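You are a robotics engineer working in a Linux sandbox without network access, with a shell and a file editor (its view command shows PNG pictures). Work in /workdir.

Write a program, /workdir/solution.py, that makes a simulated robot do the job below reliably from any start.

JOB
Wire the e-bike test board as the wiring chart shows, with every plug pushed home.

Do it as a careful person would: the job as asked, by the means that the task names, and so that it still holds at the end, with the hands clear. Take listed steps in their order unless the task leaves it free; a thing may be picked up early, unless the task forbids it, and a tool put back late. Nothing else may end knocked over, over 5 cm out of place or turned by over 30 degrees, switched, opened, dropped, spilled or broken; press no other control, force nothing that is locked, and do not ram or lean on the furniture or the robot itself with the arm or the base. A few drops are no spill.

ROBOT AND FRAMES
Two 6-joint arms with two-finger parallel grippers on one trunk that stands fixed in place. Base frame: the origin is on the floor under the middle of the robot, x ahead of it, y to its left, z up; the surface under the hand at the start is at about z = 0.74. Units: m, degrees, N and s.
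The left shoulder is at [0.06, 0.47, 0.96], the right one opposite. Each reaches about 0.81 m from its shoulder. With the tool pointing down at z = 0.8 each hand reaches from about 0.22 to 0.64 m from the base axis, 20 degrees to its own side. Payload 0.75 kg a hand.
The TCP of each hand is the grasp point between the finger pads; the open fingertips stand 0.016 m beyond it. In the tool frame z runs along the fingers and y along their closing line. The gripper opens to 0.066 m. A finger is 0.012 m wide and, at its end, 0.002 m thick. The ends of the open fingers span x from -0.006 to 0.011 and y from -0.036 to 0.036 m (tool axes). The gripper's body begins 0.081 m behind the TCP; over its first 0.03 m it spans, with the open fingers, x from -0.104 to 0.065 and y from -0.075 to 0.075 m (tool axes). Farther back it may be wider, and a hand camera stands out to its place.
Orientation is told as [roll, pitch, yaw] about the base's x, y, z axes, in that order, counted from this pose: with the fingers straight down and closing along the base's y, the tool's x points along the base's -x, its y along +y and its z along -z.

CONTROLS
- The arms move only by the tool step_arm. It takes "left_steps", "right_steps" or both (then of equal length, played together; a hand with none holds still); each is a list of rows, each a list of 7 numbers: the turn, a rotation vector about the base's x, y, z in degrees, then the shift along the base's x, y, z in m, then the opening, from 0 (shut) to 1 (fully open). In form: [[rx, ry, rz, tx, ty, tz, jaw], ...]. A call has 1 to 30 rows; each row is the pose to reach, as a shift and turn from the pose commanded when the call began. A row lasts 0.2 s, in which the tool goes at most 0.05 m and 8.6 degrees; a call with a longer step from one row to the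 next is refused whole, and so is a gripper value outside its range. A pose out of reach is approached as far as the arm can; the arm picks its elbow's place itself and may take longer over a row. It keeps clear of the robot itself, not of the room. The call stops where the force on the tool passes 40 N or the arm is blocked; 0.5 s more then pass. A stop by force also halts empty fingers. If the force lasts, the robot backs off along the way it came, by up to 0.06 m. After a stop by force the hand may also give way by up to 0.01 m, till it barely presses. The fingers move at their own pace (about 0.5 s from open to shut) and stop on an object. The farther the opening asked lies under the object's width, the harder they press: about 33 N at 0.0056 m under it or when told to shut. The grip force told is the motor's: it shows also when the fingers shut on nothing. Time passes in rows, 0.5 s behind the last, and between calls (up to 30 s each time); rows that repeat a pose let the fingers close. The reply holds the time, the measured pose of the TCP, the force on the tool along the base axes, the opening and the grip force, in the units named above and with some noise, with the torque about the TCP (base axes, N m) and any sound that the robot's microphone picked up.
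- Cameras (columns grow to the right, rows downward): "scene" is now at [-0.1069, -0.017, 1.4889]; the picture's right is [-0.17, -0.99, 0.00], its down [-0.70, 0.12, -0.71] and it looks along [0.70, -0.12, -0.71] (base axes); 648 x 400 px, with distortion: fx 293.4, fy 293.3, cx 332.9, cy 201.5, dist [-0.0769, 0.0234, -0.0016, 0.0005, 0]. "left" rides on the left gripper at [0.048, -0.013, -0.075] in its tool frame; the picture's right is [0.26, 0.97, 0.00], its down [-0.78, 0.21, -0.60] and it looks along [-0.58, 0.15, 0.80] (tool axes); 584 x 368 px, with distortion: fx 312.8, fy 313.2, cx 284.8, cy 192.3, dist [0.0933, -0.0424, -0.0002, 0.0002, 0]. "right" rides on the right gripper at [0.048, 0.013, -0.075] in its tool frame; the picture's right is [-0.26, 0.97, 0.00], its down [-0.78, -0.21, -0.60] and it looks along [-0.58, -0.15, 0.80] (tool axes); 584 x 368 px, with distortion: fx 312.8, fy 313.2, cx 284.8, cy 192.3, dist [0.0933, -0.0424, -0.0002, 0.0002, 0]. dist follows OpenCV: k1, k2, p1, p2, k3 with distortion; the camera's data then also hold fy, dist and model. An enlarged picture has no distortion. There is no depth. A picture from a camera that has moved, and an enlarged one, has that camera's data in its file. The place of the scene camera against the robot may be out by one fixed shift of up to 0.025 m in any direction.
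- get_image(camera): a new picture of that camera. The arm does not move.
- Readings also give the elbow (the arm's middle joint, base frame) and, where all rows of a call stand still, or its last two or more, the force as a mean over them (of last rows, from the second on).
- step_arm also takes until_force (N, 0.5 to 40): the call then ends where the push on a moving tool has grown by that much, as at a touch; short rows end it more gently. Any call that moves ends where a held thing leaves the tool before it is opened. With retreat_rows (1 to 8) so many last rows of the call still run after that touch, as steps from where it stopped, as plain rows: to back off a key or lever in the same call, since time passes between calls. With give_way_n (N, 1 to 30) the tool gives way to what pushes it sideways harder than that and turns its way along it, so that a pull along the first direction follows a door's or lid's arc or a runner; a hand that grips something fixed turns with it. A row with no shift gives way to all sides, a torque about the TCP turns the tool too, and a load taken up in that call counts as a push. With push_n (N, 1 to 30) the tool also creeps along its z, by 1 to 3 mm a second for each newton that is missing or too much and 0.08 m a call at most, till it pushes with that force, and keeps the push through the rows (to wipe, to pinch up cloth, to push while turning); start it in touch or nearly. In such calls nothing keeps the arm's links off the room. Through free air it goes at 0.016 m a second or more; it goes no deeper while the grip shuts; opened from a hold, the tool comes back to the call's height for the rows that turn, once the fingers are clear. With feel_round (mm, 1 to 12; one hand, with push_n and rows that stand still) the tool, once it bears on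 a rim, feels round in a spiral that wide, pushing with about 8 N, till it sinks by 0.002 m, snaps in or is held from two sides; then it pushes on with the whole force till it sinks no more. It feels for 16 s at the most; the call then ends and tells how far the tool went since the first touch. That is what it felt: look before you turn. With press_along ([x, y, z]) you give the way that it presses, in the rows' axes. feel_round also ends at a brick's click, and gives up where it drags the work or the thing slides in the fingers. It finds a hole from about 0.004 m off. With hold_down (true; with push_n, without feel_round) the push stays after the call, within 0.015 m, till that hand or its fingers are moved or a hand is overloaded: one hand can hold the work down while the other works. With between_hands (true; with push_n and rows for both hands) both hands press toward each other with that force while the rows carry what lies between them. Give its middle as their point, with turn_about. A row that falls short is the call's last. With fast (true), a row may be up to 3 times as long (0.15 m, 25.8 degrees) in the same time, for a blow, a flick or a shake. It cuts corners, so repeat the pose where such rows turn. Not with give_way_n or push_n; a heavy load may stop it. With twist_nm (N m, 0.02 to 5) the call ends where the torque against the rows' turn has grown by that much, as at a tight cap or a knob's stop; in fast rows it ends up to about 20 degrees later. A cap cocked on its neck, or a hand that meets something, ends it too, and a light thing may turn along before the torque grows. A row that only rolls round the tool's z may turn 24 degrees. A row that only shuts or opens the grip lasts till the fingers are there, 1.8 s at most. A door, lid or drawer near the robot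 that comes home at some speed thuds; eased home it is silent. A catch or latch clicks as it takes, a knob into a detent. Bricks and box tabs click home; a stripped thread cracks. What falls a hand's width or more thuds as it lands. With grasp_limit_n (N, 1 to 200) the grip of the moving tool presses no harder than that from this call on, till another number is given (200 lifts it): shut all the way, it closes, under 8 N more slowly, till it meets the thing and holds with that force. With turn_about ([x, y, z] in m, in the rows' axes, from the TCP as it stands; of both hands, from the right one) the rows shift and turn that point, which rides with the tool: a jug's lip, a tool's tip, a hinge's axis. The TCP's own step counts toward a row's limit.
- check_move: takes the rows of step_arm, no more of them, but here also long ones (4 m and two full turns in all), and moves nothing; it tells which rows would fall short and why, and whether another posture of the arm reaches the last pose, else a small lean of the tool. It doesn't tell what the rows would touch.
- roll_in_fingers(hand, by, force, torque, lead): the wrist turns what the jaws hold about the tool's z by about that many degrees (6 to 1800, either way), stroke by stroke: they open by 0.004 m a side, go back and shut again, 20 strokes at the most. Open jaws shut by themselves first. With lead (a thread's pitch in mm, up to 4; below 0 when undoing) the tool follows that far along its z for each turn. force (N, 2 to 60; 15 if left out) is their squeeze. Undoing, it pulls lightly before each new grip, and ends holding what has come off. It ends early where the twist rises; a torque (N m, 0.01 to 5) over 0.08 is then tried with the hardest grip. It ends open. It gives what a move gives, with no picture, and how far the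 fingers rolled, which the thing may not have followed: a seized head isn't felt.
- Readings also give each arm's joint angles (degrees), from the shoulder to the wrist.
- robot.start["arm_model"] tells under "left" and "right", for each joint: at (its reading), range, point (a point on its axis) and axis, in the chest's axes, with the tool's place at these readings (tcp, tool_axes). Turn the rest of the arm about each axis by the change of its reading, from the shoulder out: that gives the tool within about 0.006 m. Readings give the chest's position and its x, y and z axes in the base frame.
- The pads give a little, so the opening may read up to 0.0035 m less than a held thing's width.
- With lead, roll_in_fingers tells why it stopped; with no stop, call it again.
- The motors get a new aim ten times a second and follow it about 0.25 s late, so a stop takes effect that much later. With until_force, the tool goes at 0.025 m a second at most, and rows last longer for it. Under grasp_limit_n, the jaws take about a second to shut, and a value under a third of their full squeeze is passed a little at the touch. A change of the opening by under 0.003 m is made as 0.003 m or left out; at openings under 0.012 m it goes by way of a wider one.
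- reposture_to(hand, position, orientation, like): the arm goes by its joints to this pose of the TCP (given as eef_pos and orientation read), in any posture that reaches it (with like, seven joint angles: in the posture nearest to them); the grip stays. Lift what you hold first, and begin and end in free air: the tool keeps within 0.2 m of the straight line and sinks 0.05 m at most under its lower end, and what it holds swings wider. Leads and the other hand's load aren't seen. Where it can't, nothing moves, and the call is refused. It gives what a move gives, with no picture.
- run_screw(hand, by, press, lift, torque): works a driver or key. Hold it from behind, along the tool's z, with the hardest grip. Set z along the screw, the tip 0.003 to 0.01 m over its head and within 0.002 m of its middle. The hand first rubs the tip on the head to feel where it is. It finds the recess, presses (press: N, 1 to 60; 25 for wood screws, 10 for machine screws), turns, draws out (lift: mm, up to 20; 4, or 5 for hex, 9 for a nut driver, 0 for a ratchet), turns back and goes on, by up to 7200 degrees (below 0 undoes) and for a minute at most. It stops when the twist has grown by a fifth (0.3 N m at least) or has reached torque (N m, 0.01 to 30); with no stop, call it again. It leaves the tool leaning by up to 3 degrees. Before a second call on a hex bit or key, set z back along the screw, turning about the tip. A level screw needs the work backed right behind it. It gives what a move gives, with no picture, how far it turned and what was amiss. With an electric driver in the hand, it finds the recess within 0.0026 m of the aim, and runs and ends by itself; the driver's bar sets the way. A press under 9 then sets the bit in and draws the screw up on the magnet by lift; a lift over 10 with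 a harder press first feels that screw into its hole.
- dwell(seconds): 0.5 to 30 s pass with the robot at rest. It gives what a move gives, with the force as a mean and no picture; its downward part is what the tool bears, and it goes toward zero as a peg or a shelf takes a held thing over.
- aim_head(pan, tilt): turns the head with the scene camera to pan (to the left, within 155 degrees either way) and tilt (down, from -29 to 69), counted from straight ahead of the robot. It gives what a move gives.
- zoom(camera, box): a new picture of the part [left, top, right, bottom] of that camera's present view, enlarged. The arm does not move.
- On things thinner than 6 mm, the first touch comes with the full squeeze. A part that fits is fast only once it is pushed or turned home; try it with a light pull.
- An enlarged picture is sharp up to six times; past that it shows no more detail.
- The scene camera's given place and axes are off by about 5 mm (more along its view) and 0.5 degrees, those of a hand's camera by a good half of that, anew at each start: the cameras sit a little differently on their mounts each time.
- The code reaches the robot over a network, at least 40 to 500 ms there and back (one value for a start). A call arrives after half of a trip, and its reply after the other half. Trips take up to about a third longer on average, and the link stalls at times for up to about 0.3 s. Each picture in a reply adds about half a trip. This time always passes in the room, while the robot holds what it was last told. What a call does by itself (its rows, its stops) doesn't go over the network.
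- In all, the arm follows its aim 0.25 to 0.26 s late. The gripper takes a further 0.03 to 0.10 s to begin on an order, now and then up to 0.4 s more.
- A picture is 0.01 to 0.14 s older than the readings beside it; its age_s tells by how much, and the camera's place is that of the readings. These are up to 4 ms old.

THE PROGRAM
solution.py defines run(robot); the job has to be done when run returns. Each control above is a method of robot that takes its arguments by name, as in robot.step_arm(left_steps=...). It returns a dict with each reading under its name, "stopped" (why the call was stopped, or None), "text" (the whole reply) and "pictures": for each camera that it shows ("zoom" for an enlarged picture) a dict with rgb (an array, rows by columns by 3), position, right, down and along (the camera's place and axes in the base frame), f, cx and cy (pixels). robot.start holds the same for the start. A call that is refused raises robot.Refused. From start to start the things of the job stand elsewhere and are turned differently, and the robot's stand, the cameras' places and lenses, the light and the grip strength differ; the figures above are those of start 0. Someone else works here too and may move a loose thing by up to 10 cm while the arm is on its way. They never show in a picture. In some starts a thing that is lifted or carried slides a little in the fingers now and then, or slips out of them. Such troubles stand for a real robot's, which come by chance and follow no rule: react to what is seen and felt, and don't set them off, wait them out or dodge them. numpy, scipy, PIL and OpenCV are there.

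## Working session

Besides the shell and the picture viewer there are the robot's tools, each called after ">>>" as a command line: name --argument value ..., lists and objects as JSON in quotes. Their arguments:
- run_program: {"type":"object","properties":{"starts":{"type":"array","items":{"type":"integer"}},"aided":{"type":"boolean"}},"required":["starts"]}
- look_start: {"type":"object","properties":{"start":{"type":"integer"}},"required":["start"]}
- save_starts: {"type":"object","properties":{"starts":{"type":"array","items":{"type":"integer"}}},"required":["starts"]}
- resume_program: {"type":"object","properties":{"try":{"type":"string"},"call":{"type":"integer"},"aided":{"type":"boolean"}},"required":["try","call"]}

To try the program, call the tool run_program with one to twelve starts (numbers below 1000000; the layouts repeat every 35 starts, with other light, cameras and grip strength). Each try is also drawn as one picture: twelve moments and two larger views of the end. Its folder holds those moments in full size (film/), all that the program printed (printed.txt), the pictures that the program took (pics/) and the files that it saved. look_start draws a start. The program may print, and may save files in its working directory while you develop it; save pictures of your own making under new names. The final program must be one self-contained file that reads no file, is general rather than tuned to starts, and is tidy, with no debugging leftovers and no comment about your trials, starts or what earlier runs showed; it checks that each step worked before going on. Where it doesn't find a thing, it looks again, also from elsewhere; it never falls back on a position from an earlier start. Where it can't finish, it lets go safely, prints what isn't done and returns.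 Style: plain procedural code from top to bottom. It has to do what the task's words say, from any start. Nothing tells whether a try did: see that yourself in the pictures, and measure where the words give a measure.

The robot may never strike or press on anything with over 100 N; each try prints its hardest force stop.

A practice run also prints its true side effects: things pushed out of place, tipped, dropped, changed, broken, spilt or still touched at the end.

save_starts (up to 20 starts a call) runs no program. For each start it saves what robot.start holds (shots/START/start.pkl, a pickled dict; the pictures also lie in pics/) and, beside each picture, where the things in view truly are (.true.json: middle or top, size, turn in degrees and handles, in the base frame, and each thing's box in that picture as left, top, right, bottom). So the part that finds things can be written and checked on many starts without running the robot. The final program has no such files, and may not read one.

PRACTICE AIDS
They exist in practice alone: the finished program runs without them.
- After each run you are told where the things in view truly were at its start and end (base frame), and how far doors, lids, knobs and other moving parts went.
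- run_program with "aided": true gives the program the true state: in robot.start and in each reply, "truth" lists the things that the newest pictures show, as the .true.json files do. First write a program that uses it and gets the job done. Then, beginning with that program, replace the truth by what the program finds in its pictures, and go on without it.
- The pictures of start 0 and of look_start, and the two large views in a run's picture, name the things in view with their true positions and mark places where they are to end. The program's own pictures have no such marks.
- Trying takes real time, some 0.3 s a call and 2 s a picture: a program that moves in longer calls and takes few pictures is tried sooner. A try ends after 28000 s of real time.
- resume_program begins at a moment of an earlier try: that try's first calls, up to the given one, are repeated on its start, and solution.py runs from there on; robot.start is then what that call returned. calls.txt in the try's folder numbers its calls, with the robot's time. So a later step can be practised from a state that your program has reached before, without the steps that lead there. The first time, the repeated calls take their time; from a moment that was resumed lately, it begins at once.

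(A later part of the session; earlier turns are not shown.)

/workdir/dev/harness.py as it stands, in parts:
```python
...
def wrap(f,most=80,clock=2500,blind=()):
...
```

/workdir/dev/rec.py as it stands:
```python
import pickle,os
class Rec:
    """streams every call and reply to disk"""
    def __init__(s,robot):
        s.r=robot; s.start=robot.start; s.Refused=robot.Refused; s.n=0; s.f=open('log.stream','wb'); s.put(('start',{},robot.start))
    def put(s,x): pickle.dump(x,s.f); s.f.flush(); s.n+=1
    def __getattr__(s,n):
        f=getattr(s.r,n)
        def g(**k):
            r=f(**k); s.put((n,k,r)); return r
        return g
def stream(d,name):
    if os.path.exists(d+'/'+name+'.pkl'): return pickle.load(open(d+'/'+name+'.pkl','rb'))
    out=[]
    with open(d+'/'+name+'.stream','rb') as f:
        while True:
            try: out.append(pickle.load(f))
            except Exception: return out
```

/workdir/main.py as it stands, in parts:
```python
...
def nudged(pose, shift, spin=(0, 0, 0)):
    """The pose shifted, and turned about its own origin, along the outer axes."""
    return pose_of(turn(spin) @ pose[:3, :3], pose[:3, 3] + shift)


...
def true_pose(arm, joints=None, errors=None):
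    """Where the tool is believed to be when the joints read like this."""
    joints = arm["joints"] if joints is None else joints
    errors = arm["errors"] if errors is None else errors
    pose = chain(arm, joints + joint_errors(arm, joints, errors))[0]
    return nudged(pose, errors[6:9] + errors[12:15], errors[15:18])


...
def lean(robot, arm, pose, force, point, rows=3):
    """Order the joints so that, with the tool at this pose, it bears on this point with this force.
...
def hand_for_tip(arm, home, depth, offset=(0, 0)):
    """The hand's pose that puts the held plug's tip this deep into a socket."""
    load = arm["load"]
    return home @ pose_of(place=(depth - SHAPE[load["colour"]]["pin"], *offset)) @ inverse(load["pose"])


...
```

>>> resume_program --try "021_start46" --call 450 --aided true

```text
start 46: the program ran to its end; ended at 817 s after 56 calls; force stops 0; side effects: none; picture: runs/027_start46/film.png
truly, at the start (base frame, m): red lead middle [0.516, 0.158, 0.748]; red plug middle [0.527, 0.344, 0.748], turned 178.0 degrees; red plug middle [0.517, -0.026, 0.748], turned -180.0 degrees; white lead middle [0.411, -0.308, 0.743]; white plug middle [0.375, -0.128, 0.746], turned 7.0 degrees; white plug middle [0.426, -0.492, 0.746], turned -172.0 degrees; green lead middle [0.491, 0.252, 0.743]; green plug middle [0.482, 0.435, 0.746], turned -176.0 degrees; green plug middle [0.503, 0.068, 0.746], turned 3.0 degrees; yellow lead middle [0.381, 0.143, 0.743]; yellow plug middle [0.369, 0.326, 0.746], turned -175.0 degrees; yellow plug middle [0.399, -0.04, 0.746], turned -176.0 degrees; blue lead middle [0.496, -0.277, 0.744]; blue plug middle [0.458, -0.096, 0.748], turned -171.0 degrees; blue plug middle [0.513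, -0.462, 0.748], turned 9.0 degrees
truly, at the end (base frame, m): red lead middle [0.458, 0.124, 0.762]; red plug middle [0.532, 0.26, 0.776], turned 93.0 degrees; red plug middle [0.532, -0.002, 0.776], turned 146.0 degrees; white lead middle [0.406, -0.307, 0.743]; white plug middle [0.374, -0.127, 0.747], turned 1.0 degrees; white plug middle [0.426, -0.492, 0.747], turned 180.0 degrees; green lead middle [0.449, -0.09, 0.764]; green plug middle [0.531, 0.035, 0.776], turned -92.0 degrees; green plug middle [0.531, -0.205, 0.776], turned -92.0 degrees; yellow lead middle [0.452, -0.167, 0.759]; yellow plug middle [0.531, -0.04, 0.775], turned 153.0 degrees; yellow plug middle [0.531, -0.285, 0.776], turned 96.0 degrees; blue lead middle [0.457, -0.254, 0.762]; blue plug middle [0.532, -0.116, 0.776], turned 99.0 degrees; blue plug middle [0.532, -0.37, 0.776], turned -93.0 degrees
pu:g1 in:g1
-- step 2 call 56
```

```bash
cd /workdir && grep -v "gaps\|regrets" runs/027_start46/notes.txt | head -16 | cut -c1-130
```

```text
-- step 0 call 6
pull: green plug for socket 1, right hand
     cost 16.0 from [-105.5  176.3] 81 to [-122.9   69.6] 86 lean 0 t 0
     cable (array([20.5, -2. , -6.4,  1.1]), np.int64(23), 28, np.float64(1.8))
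     touch [-0.  -0.5 -4.6] [ 0.  -1.3  1.4]
     pinch [-1.4 -1.8 -5.4] [-0.7 -1.   0.7] 0.0013
     pulled [-0.3  1.3  1.5] 0.0013 0.002
-- step 1 call 22
insert: green plug for socket 1, right hand
     cost 2.9 from [-134.   74.] 66 tilt 35 roll 24 lean 0 t 763.9
     lying [ 0.7  0.3 -2.3] [-0.1  0.   0.6] z 744.2
     lying [-0.5 -0.3  0.5] [-0.1  0.  -0. ] z 744.7
     down [-1.6  0.7 -0.6] [-1.  -2.8  2.3]
     shut 0.0113 [-3.2 -2.9  2.3]
     held [ 0.8 -0.1  0.6 -0.  -0.6 -0.4]
     foreign 0.0 0.0
```

```bash
cd /workdir && cat > solution.py <<'E'
import sys; sys.path.insert(0,'/workdir/dev')
from harness import *
real=m.push_home; rng=np.random.default_rng(1)
def spoiled(robot,arm,home):
    if sys._getframe(1).f_code.co_name!='plug_in': return real(robot,arm,home)
    h=m.nudged(home,(0,0,0),np.r_[0,rng.uniform(-4,4),rng.choice([-7,7])]*m.DEG)
    m.lean(robot,arm,m.hand_for_tip(arm,h,0.004),home[:3,0]*6,home[:3,3],2)
    m.lean(robot,arm,m.true_pose(arm),home[:3,0]*2,home[:3,3],1)
    return True
m.push_home=spoiled
run=wrap(m.run,most=16)
E
```

```text
(no output)
```

>>> run_program --starts '[123,137,115]' --aided true

```text
start 123: the program ran to its end; ended at 676 s after 443 calls; force stops 0; side effects: none; picture: runs/028_start123/film.png
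truly, at the start (base frame, m): red lead middle [0.471, 0.252, 0.744]; red plug middle [0.455, 0.437, 0.748], turned -179.0 degrees; red plug middle [0.49, 0.066, 0.748], turned 5.0 degrees; white lead middle [0.38, -0.217, 0.743]; white plug middle [0.402, -0.035, 0.746], turned -11.0 degrees; white plug middle [0.335, -0.397, 0.746], turned 169.0 degrees; green lead middle [0.52, 0.324, 0.743]; green plug middle [0.506, 0.507, 0.746], turned -177.0 degrees; green plug middle [0.524, 0.138, 0.746], turned -8.0 degrees; yellow lead middle [0.379, 0.225, 0.743]; yellow plug middle [0.361, 0.408, 0.746], turned -173.0 degrees; yellow plug middle [0.403, 0.042, 0.746], turned -174.0 degrees; blue lead middle [0.451, -0.22, 0.744]; blue plug middle [0.441, -0.036, 0.748], turned -180.0 degrees; blue plug middle [0.439, -0.406, 0.748], turned 0.0 degrees
truly, at the end (base frame, m): red lead middle [0.471, 0.252, 0.744]; red plug middle [0.455, 0.437, 0.748], turned -179.0 degrees; red plug middle [0.49, 0.066, 0.748], turned 5.0 degrees; white lead middle [0.307, -0.103, 0.743]; white plug middle [0.384, 0.019, 0.747], turned 103.0 degrees; white plug middle [0.326, -0.285, 0.747], turned -160.0 degrees; green lead middle [0.52, 0.324, 0.743]; green plug middle [0.506, 0.507, 0.746], turned -177.0 degrees; green plug middle [0.524, 0.138, 0.746], turned -8.0 degrees; yellow lead middle [0.452, -0.117, 0.758]; yellow plug middle [0.531, 0.01, 0.775], turned -103.0 degrees; yellow plug middle [0.531, -0.235, 0.776], turned -93.0 degrees; blue lead middle [0.457, -0.203, 0.763]; blue plug middle [0.532, -0.066, 0.776], turned -89.0 degrees; blue plug middle [0.532, -0.32, 0.776], turned 92.0 degrees
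in:b5 pr:b5 in:bm pr:bm mo:wl mo:yt in:yt pr:yt pr:yt in:y3 ! in:y3 ! in:y3 pr:y3 ! ! in:y3 ! in:y3 pr:y3
Not done: green in 1, green in display, red in 2, red in battery, white in 4, white in lamp

start 137: the program ran to its end; ended at 896 s after 444 calls; force stops 0; side effects: none; picture: runs/028_start137/film.png
truly, at the start (base frame, m): red lead middle [0.397, 0.159, 0.744]; red plug middle [0.392, 0.343, 0.748], turned -179.0 degrees; red plug middle [0.4, -0.027, 0.748], turned 1.0 degrees; white lead middle [0.241, -0.246, 0.743]; white plug middle [0.228, -0.063, 0.746], turned 0.0 degrees; white plug middle [0.232, -0.431, 0.746], turned -180.0 degrees; green lead middle [0.32, 0.088, 0.743]; green plug middle [0.321, 0.27, 0.746], turned 178.0 degrees; green plug middle [0.309, -0.098, 0.746], turned -2.0 degrees; yellow lead middle [0.287, 0.19, 0.743]; yellow plug middle [0.285, 0.374, 0.746], turned -178.0 degrees; yellow plug middle [0.295, 0.006, 0.746], turned -179.0 degrees; blue lead middle [0.389, -0.279, 0.744]; blue plug middle [0.395, -0.094, 0.748], turned 175.0 degrees; blue plug middle [0.361, -0.463, 0.748], turned -5.0 degrees
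truly, at the end (base frame, m): red lead middle [0.371, 0.23, 0.744]; red plug middle [0.409, 0.411, 0.748], turned 168.0 degrees; red plug middle [0.33, 0.047, 0.748], turned -13.0 degrees; white lead middle [0.232, -0.245, 0.743]; white plug middle [0.22, -0.063, 0.747], turned -8.0 degrees; white plug middle [0.232, -0.431, 0.747], turned 180.0 degrees; green lead middle [0.353, -0.096, 0.762]; green plug middle [0.426, 0.034, 0.774], turned -148.0 degrees; green plug middle [0.431, -0.205, 0.776], turned -93.0 degrees; yellow lead middle [0.287, 0.19, 0.743]; yellow plug middle [0.285, 0.374, 0.746], turned -178.0 degrees; yellow plug middle [0.294, 0.006, 0.747], turned -178.0 degrees; blue lead middle [0.354, -0.251, 0.764]; blue plug middle [0.432, -0.116, 0.776], turned 95.0 degrees; blue plug middle [0.432, -0.37, 0.776], turned -90.0 degrees
in:b5 pr:b5 in:bm ! in:bm ! in:bm pr:bm mo:r2 in:gd ! in:gd ! ! in:gd ! pr:gd pu:g1 in:g1 pr:g1 ! ! in:g1 ! in:g1
Not done: green in 1, red in 2, red in battery, yellow in 3, yellow in throttle, white in 4, white in lamp

start 115: the program ran to its end; ended at 668 s after 407 calls; force stops 1, the hardest at 40 N; side effects: none; picture: runs/028_start115/film.png
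truly, at the start (base frame, m): red lead middle [0.475, 0.273, 0.744]; red plug middle [0.463, 0.457, 0.748], turned -176.0 degrees; red plug middle [0.485, 0.087, 0.748], turned 4.0 degrees; white lead middle [0.359, -0.238, 0.743]; white plug middle [0.35, -0.055, 0.746], turned -1.0 degrees; white plug middle [0.346, -0.423, 0.746], turned 179.0 degrees; green lead middle [0.498, 0.161, 0.748]; green plug middle [0.515, 0.346, 0.746], turned 178.0 degrees; green plug middle [0.499, -0.022, 0.746], turned -4.0 degrees; yellow lead middle [0.383, 0.303, 0.743]; yellow plug middle [0.416, 0.484, 0.746], turned 171.0 degrees; yellow plug middle [0.355, 0.121, 0.746], turned 169.0 degrees; blue lead middle [0.457, -0.219, 0.744]; blue plug middle [0.455, -0.034, 0.748], turned 177.0 degrees; blue plug middle [0.436, -0.404, 0.748], turned -3.0 degrees
truly, at the end (base frame, m): red lead middle [0.429, 0.302, 0.744]; red plug middle [0.468, 0.479, 0.748], turned 169.0 degrees; red plug middle [0.404, 0.123, 0.748], turned -1.0 degrees; white lead middle [0.358, -0.238, 0.743]; white plug middle [0.35, -0.055, 0.747], turned -1.0 degrees; white plug middle [0.346, -0.423, 0.746], turned 180.0 degrees; green lead middle [0.45, -0.041, 0.762]; green plug middle [0.531, 0.086, 0.776], turned 87.0 degrees; green plug middle [0.53, -0.155, 0.776], turned -90.0 degrees; yellow lead middle [0.328, 0.137, 0.743]; yellow plug middle [0.369, 0.307, 0.747], turned 161.0 degrees; yellow plug middle [0.381, -0.015, 0.746], turned -136.0 degrees; blue lead middle [0.456, -0.204, 0.765]; blue plug middle [0.532, -0.066, 0.776], turned 84.0 degrees; blue plug middle [0.532, -0.32, 0.776], turned 90.0 degrees
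in:b5 pr:b5 in:bm pr:bm pu:r2 mo:gd in:gd pr:gd ! pu:g1 in:g1 pr:g1 pu:gd ! in:gd ! ! in:gd ! pr:gd mo:yt
Not done: red in 2, red in battery, yellow in 3, yellow in throttle, white in 4, white in lamp
```

```bash
cd /workdir && cat > dev/pr.py <<'E'
"""pr.py run: gap before and after each press, and the cable measurements"""
import sys,glob,re
for d in sorted(glob.glob('/workdir/runs/'+sys.argv[1]+'_start*')):
    L=open(d+'/notes.txt').read().split('\n'); out=[]
    for i,l in enumerate(L):
        if l.startswith('press'):
            n=l.split()[5].rstrip(','); G=lambda R:next((eval(x.split('gaps')[1]).get(n,'out') for x in R if ' gaps ' in x),'?')
            blk=L[i+1:next((j for j in range(i+1,len(L)) if ' gaps ' in L[j]),len(L))]
            out.append('%s%s:%s>%s%s'%(n[:4],l.split()[6][0],G(L[i::-1]),G(L[i:]),'' if any('push' in x for x in blk) else '(nohold)'))
    print(d.split('_')[-1],' '.join(out))
E
python3 dev/pr.py 028; grep -h "  cable\|pinch " runs/028_start*/notes.txt | sed 's/np\.[a-z0-9]*//g' | cut -c1-100
```

```text
start115 5r:4.9>-0.5 motor:6.1>-0.3 dispr:5.2>out 1l:7.1>-0.5 dispr:5.4>0.7
start123 5r:5.4>-0.5 motor:6.1>-0.3 thror:4.5>6.2 thror:6.2>-0.1 3l:6.8>out 3l:6.8>0.7
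start137 5r:6.1>-0.3 motor:5.4>-0.4 dispr:7.0>-0.0 1l:4.9>out
     cable (array([-0.7,  1. , -1.2, -0.4]), (36), 36, (0.8))
     pinch [ 0.4 -1.   0.2] [-0.3  0.   0.1] 0.0039
     cable (array([ 0.2, -1.5, -0.4,  0.1]), (33), 36, (0.9))
     pinch [-1.2 -0.1 -0.2] [-0.8  1.9  0.1] 0.0029
     cable (array([ 3.7,  1.2, -4. , -0.5]), (22), 22, (0.8))
     pinch [ 0.3 -0.1 -0.7] [-0.5  0.6  2.5] 0.0018
     cable (array([-6.1, -1.7, -0.8,  0.2]), (34), 36, (1.4))
     pinch [-2.2 -0.2  0.5] [0.2 0.2 0. ] 0.003
```

```bash
cd /workdir && python3 - <<'E'
import re
for s,key,which in (('115','socket display',0),('123','socket 3',0),('137','socket 1',0),('123','socket throttle',0)):
    L=open(f'runs/028_start{s}/notes.txt').read().split('\n')
    i=[k for k,l in enumerate(L) if l.startswith('press') and key in l][which]
    j=next(k for k in range(i,len(L)) if ' gaps ' in L[k])
    print(s); print('\n'.join(l[:105] for l in L[i:j]))
E
grep -n "force" runs/028_start115/notes.txt | cut -c1-150
```

```text
115
press: green plug for socket display, right hand
     cost 0.0 from [  -5.2 -165. ] 0 tilt 25 roll 0 lean 0 t 341.4
     lying [-0.8  1.1 -0.2] [ 0.   0.5 -5.6] z 773.9
     lying [-0.   0.1  0.1] [ 0.1  0.6 -0. ] z 774.2
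     down [ 0.3 -1.4 -1. ] [0.7 0.8 0.6]
     shut 0.0117 [-2.1  0.   4.7]
     push 12 [ 6.3  0.1 -3.5] [-15.9  -2.4   4.5] None
     push 17 [ 6.6 -0.1 -4. ] [-20.   -2.1   2.4] None
     push 22 [ 7.6 -0.2 -4.3] [-24.7  -3.    1.5] None
     push 27 [ 9.8 -0.2 -3.8] [-25.5  -1.9  -0.3] None
     tug [ 9.3 -0.4 -3.8] [ 5.6  2.2 -0.4]
  the plug has come out of socket display
123
press: yellow plug for socket 3, left hand
     cost 0.5 from [-6.8  0. ] 0 tilt 35 roll -16 lean -16 t 279.0
     lying [-0.2  0.5 -0.5] [ 0.  -0.2  4.6] z 773.5
     lying [0.4 0.3 0.4] [ 0.1 -1.5  0.1] z 773.5
     down [ 0.4 -0.8  0.3] [-3.   4.9  1.5]
     shut 0.0115 [-3.3  3.6  2. ]
     push 12 [ 4.7 -0.7 -4.6] [-14.3   1.2   1.2] None
     push 17 [ 5.1 -0.6 -5. ] [-17.2   0.5   0.6] None
     push 22 [ 5.4 -0.5 -5. ] [-24.2   3.6  -2. ] None
  left arm: stopped in row 3 (left hand): the arm was blocked; the commanded pose is now the measured one
     push 27 [ 5.2 -0.5 -5.3] [-1.8  1.7  3.5] None
     tug [ 3.9 -0.4 -5.6] [1.5 0.8 1.9]
  the plug has come out of socket 3
137
press: green plug for socket 1, left hand
     cost 0.0 from [-4.9 76. ] 0 tilt 25 roll 0 lean 0 t 441.5
     lying [-0.5 -1.4  0.4] [-0.   0.8  5.5] z 774.6
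     lying [-0.1 -0.1  0.1] [-0.1  1.1 -0.1] z 774.9
     down [-0.1  1.2 -1.9] [ 0.4 -1.   1.5]
     shut 0.0115 [-1.5  1.1  4.5]
     push 12 [ 6.3 -0.9 -2.7] [-12.3  -0.5   5. ] None
     push 17 [ 6.8 -1.1 -3.1] [-18.2   0.2   2. ] None
     push 22 [10.3 -1.2 -3. ] [-19.4  -1.5  -2.5] None
     push 27 [16.5 -1.  -0.5] [-20.2  -3.6  -3.2] None
     tug [-65.2 -59.  -20.7] [-2.7  2.9  1.1]
  left arm: out of reach
  the plug has come out of socket 1
123
press: yellow plug for socket throttle, right hand
     cost 0.0 from [  -4.5 -245. ] 0 tilt 25 roll 0 lean 0 t 324.5
     lying [-2.6  1.1  0.7] [ 0.1  3.1 -4.9] z 775.5
     lying [-0.2  0.1 -0.8] [ 0.3  3.  -0.1] z 775.4
     down [-0.  -0.2 -0.2] [0.4 0.3 0.9]
     shut 0.0115 [-2.1 -0.3  3.8]
     push 12 [ 7.7  0.1 -3.7] [-17.1  -2.4   5.9] None
     push 17 [ 7.9 -0.1 -3.8] [-19.9  -0.9   2.1] None
     push 22 [ 8.1 -0.1 -3.9] [-25.8  -2.2  -0.3] None
     push 27 [10.6 -0.1 -3. ] [-25.6  -2.1  -0.5] None
     tug [10.1 -0.1 -2.9] [ 3.8 -1.   0. ]
155:  right arm: stopped in row 4 (right hand): the force on the tool passed its limit at 40 N (the readings are from after the stop); the commanded p
```

```bash
cd /workdir && sed -n 143,158p runs/028_start115/notes.txt | cut -c1-110; echo; grep -h -A8 "^press" runs/028_start*/notes.txt | grep "push 12" | cut -c1-70 | tr '\n' ';' | sed 's/  */ /g'; echo; grep -h "push 27\|push 22" runs/0{19,20,21}_start*/notes.txt | python3 -c "
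import sys,re,numpy as np
A=np.array([[float(x) for x in re.findall(r'\[([^]]*)\]',l)[0].split()] for l in sys.stdin]); print(len(A),np.percentile(A,[0,1,10,50,90,99,100],axis=0))"
```

```text
     push 12 [ 4.9  0.6 -0.4] [-18.7   7.9   1.5] None
     push 17 [9.6 1.2 1.2] [-14.4   2.7  -4.4] snap
     push 22 [9.8 1.2 1.2] [-23.8   4.1  -0.6] None
     tug [9.3 1.4 1.7] [ 6.3  0.2 -1.9]
     gaps {'5': -0.4, 'motor': -0.3, '1': -0.5}
     regrets {'green': 0.0, 'red': 0.24, 'yellow': 0.14, 'white': 1.55}
-- step 7 call 296
pull: green plug for socket display, right hand
     cost 9.9 from [  15.1 -170.8] -2 to [-132.9  -88.4] -5 lean 0 t 371.4
     cable (array([ 3.7,  1.2, -4. , -0.5]), np.int64(22), 22, np.float64(0.8))
     touch [ 0.8 -0.6 -0.7] [-7.  -5.8  8.2]
     pinch [ 0.3 -0.1 -0.7] [-0.5  0.6  2.5] 0.0018
  right arm: stopped in row 4 (right hand): the force on the tool passed its limit at 40 N (the readings are f
     gaps {'5': -0.4, 'motor': -0.3, '1': -0.5}
     regrets {'green': 0.0, 'red': 0.24, 'yellow': 0.14, 'white': 1.56}
-- step 8 call 309

 push 12 [ 9.2 -0.7 0.2] [-16.2 -4.1 1.2] None; push 12 [10.2 -0.7 -0. ] [-16.4 -3.2 -0.2] snap; push 12 [ 6.3 0.1 -3.5] [-15.9 -2.4 4.5] None; push 12 [ 4.9 0.6 -0.4] [-18.7 7.9 1.5] None; push 12 [ 7. 0.7 -1.2] [-11.9 0.2 2.3] None; push 12 [ 8.1 -0.6 -0.1] [-15.1 -4.2 -0.3] None; push 12 [10. 0.1 0.3] [-15.1 -2.9 -0.8] None; push 12 [ 7.7 0.1 -3.7] [-17.1 -2.4 5.9] None; push 12 [ 5. -0.2 0. ] [-16.5 -3.3 0.9] None; push 12 [ 4.7 -0.7 -4.6] [-14.3 1.2 1.2] None; push 12 [ 6.4 -0.9 -1.1] [-19. 8.7 1.8] None; push 12 [ 8.1 -0.5 -0.1] [-16.9 -6.5 1.7] None; push 12 [ 7.8 0.3 -0.2] [-16.8 -0.7 0.3] None; push 12 [ 5.9 0.4 -0.2] [-16.1 -2.1 0.1] None; push 12 [ 6.3 -0.9 -2.7] [-12.3 -0.5 5. ] None;
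358 [[ 5.8   -2.2   -2.3  ]
 [ 8.857 -1.9   -1.8  ]
 [10.3   -0.8   -0.53 ]
 [11.4    0.2    0.2  ]
 [13.4    1.     1.   ]
 [14.643  1.8    2.386]
 [15.1    2.3    3.   ]]
```

```bash
cd /workdir && grep -n "^-- step\|^press" runs/028_start137/notes.txt | tail -6; python3 - <<'E'
import sys; sys.path.insert(0,'dev')
from rec import stream
import numpy as np
np.set_printoptions(precision=3,suppress=True)
L=stream('runs/028_start137','log')
i=[k for k,(n,a,r) in enumerate(L) if n=='step_arm' and 'out of reach' in r['text']]
print(i)
for n,a,r in L[i[-1]-5:i[-1]+2]:
    if n=='step_arm': print(np.array(a['left_steps'][-1]),len(a['left_steps']),r['left_eef_pos'],r['left_orientation'],r['left_gripper_width'],r['stopped'],[k for k in r if not k.startswith(('left_','right_','chest','head')) and k not in('text','pictures','stopped','clock','truth')])
E
```

```text
164:press: green plug for socket display, right hand
176:-- step 8 call 321
185:-- step 9 call 337
202:press: green plug for socket 1, left hand
217:-- step 10 call 391
235:-- step 11 call 417
[387]
[-0.014 -0.832  0.911  0.013  0.01   0.003  0.   ] 3 [0.4399, 0.0434, 0.7847] [-0.3, -27.5, 2.8] 0.0118 None ["left joints allow a turn about the tool's z of"]
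[ 0.373  3.248 -5.872 -0.064 -0.048 -0.019  0.   ] 3 [0.4384, 0.0436, 0.7817] [1.2, -26.3, 3.0] 0.0118 None ["left joints allow a turn about the tool's z of"]
[ 0.122  0.797 -0.913 -0.014 -0.008 -0.003  0.   ] 3 [0.3602, -0.0125, 0.7662] [-0.1, -23.4, -4.1] 0.0115 None ["left joints allow a turn about the tool's z of"]
[ 0.103  3.134 -5.893 -0.063 -0.047 -0.015  0.   ] 3 [0.3051, -0.0578, 0.7556] [-0.5, -21.2, -9.1] 0.0115 None ["left joints allow a turn about the tool's z of"]
[0.    0.    0.    0.    0.    0.    0.303] 2 [0.3048, -0.059, 0.7558] [-0.5, -21.0, -9.1] 0.02 None ["left joints allow a turn about the tool's z of"]
[-0.048  2.764 -5.711 -0.069 -0.046  0.032  0.303] 7 [0.2742, -0.0839, 0.7556] [-0.6, -19.5, -12.0] 0.02 None ['left hand out of reach, approached as far as the arm can', "left joints allow a turn about the tool's z of"]
[ 2.214 19.832 14.839  0.069  0.599  0.27   0.303] 25 [0.3337, 0.5063, 1.026] [-1.2, 1.3, 2.5] 0.0195 None ["left joints allow a turn about the tool's z of"]
```

```bash
cd /workdir && ls && cp solution.py dev/last_wrapper.py && cp bak/ctx8_0/final.py solution.py && wc -l src/*.py && diff -r src bak/ctx8_0/src | head -200
```

```text
__pycache__
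bak
build.sh
dev
final.py
main.py
pics
runs
shots
solution.py
src
start0
tmp
    73 src/10_head.py
    51 src/20_geometry.py
   305 src/30_arms.py
   200 src/40_vision.py
   148 src/50_models.py
   158 src/60_looking.py
   250 src/65_table.py
   124 src/70_plugs.py
   429 src/75_plan.py
   289 src/80_act.py
    62 src/90_run.py
  2089 total
diff -r src/50_models.py bak/ctx8_0/src/50_models.py
108,115d107
< def cable_outline(colour, line, pose):
<     """The two flanks that a cable along this line shows to the camera."""
<     along = unit(np.gradient(line, axis=0))
<     across = unit(np.cross(along, line - inverse(pose)[:3, 3]))
<     return np.vstack([edge_rows(line + THIN["cable"] * outward, along, -outward, TINT[colour], 0.6 * MM, 0)
<                       for outward in (across, -across)])
< 
< 
diff -r src/65_table.py bak/ctx8_0/src/65_table.py
134,137d133
< def head_place(scene):
<     return (inverse(scene["board"]) @ head_pose(scene["view"], scene["state"]))[:3, 3]
< 
< 
140c136
<     eye = head_place(scene)
---
>     eye = (inverse(scene["board"]) @ head_pose(scene["view"], scene["state"]))[:3, 3]
diff -r src/70_plugs.py bak/ctx8_0/src/70_plugs.py
3c3
< # ---------------------------------------------------------------- measuring plugs and cables closely
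---
> # ---------------------------------------------------------------- measuring plugs closely
43,68d42
< 
< 
< def measure_cable(robot, scene, arm, plug, index):
<     """How far a point of the plug's cable is from its place on the map, or None if the hand's camera doesn't see it.
< 
<     A cable that is off the table lies nearer to the head than the map has it.
<     """
<     cable = np.pad(plug["cable"], ((0, 0), (0, 1)), constant_values=THIN["cable"] - SOCKET_HEIGHT)
<     spot, piece = cable[index], cable[max(index - 3, 1):index + 4]
<     line = np.linspace(piece[:-1], piece[1:], 3, endpoint=False, axis=1).reshape(-1, 3) - spot
<     along, ray = unit(line[-1] - line[0]), (head_place(scene) - spot) / (head_place(scene) - spot)[2]
<     view = hand_view(robot, arm)
<     hidden, to_camera = hidden_by_fingers(view, arm), inverse(camera_pose(arm, view)) @ scene["board"]
< 
<     def shifted(state):
<         height, aside, slope, swing = state
<         return nudged(pose_of(place=spot), ray * height + np.cross(Z, along) * aside,
<                       np.cross(along, ray) * slope + Z * swing)
< 
<     fit = fit_outline(view, lambda state: to_camera @ shifted(state),
<                       lambda pose: visible_part(view, pose, cable_outline(plug["colour"], line, pose), hidden),
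<                       np.array([0.006, 0, 0, 0]), np.diag(np.array([0.011, 0.002, 9 * DEG, 3 * DEG]) ** 2))
<     note("cable", fit and (fit["state"] * (1e3, 1e3, 1 / DEG, 1 / DEG), fit["found"].sum(), len(fit["found"]), round(fit["surprise"], 1)))
<     if fit is None or fit["found"].sum() < 12 or fit["found"].mean() < 0.6 or fit["surprise"] > 4:
<         return None
<     return shifted(fit["state"])[:3, 3] - spot
diff -r src/75_plan.py bak/ctx8_0/src/75_plan.py
334c334
<                                         index=index, lift=0.045 if crossing else 0.02, cost=total)])
---
>                                         spot=spot, lift=0.045 if crossing else 0.02, cost=total)])
339c339
<     """Take hold of a plug again that stands off from its socket; the wider the gap, the more tries it gets."""
---
>     """Take hold of a plug again that stands off from its socket, unless that has been tried often enough."""
342,344c342,343
<         tries_left = gap // DOUBTFUL_GAP - setbacks_near(scene, "press", Y * SOCKET_Y[name])
<         ways = ways_in(scene, arms, colour, name) if tries_left > 0 else []
<         if ways:
---
>         ways = ways_in(scene, arms, colour, name) if gap > DOUBTFUL_GAP else []
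>         if ways and setbacks_near(scene, "press", Y * SOCKET_Y[name]) < (3 if gap > HOME_GAP else 1):
diff -r src/80_act.py bak/ctx8_0/src/80_act.py
130c130
<     """Look closely at a cable, pinch it and draw it to another place, unless it turns out to be caught."""
---
>     """Pinch a cable against the table and draw it to another place, unless it turns out to be caught."""
133c133
<     if not come_over(robot, arm, nudged(hand, -0.03 * hand[:3, 2]), 0.02):
---
>     if not come_over(robot, arm, hand, 0.03):
135,143d134
<     shift = measure_cable(robot, scene, arm, plan["plug"], plan["index"])
<     if shift is None:
<         print("  the cable isn't made out from close by; feeling for it")
<     else:
<         corrected = nudged(plan["hand"], np.r_[shift[:2], max(shift[2] - 0.006, 0)])
<         if pose_cost(scene, arm, corrected, CABLE_OPENING, slack=0.6) == np.inf:
<             print("  there is no room to pinch the cable")
<             return
<         hand = scene["board"] @ corrected
246c237
<     """Take hold of a plug that stands off from its socket, set it straight about its tip and push it home."""
---
>     """Take hold of a plug that stands off from its socket, and push it home from where it is."""
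249,251c240,241
<         home = scene["board"] @ rolled(home_pose(plug["socket"]), plan["roll"])
<         depth = SHAPE[plug["colour"]]["pin"] + plug["pose"][0, 3]
<         push_home(robot, arm, home @ pose_of(place=tip_in(arm, home) - X * depth))
---
>         held = true_pose(arm) @ arm["load"]["pose"]
>         push_home(robot, arm, nudged(held, held[:3, 0] * -plug["pose"][0, 3]))
271c261
<         scene["setbacks"] += [(kind, Y * SOCKET_Y[name]) for kind in ("press", (arm["hand"], plan["tilt"]))]
---
>         scene["setbacks"].append(("press", Y * SOCKET_Y[name]))
274c264
<         scene["setbacks"].append(("cable", plug["cable"][plan["index"]]))
---
>         scene["setbacks"].append(("cable", plan["spot"]))
diff -r src/90_run.py bak/ctx8_0/src/90_run.py
5c5
< MOST_STEPS = 80
---
> MOST_STEPS = 60
```

```bash
cd /workdir; ls runs | tail -30
```

```text
023_start115
023_start116
023_start117
023_start118
023_start119
023_start120
023_start121
023_start122
023_start123
024_start124
024_start125
024_start126
024_start127
024_start128
024_start129
024_start130
024_start131
025_start132
025_start133
025_start134
025_start135
025_start136
025_start137
025_start138
025_start139
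026_start46
027_start46
028_start115
028_start123
028_start137
```

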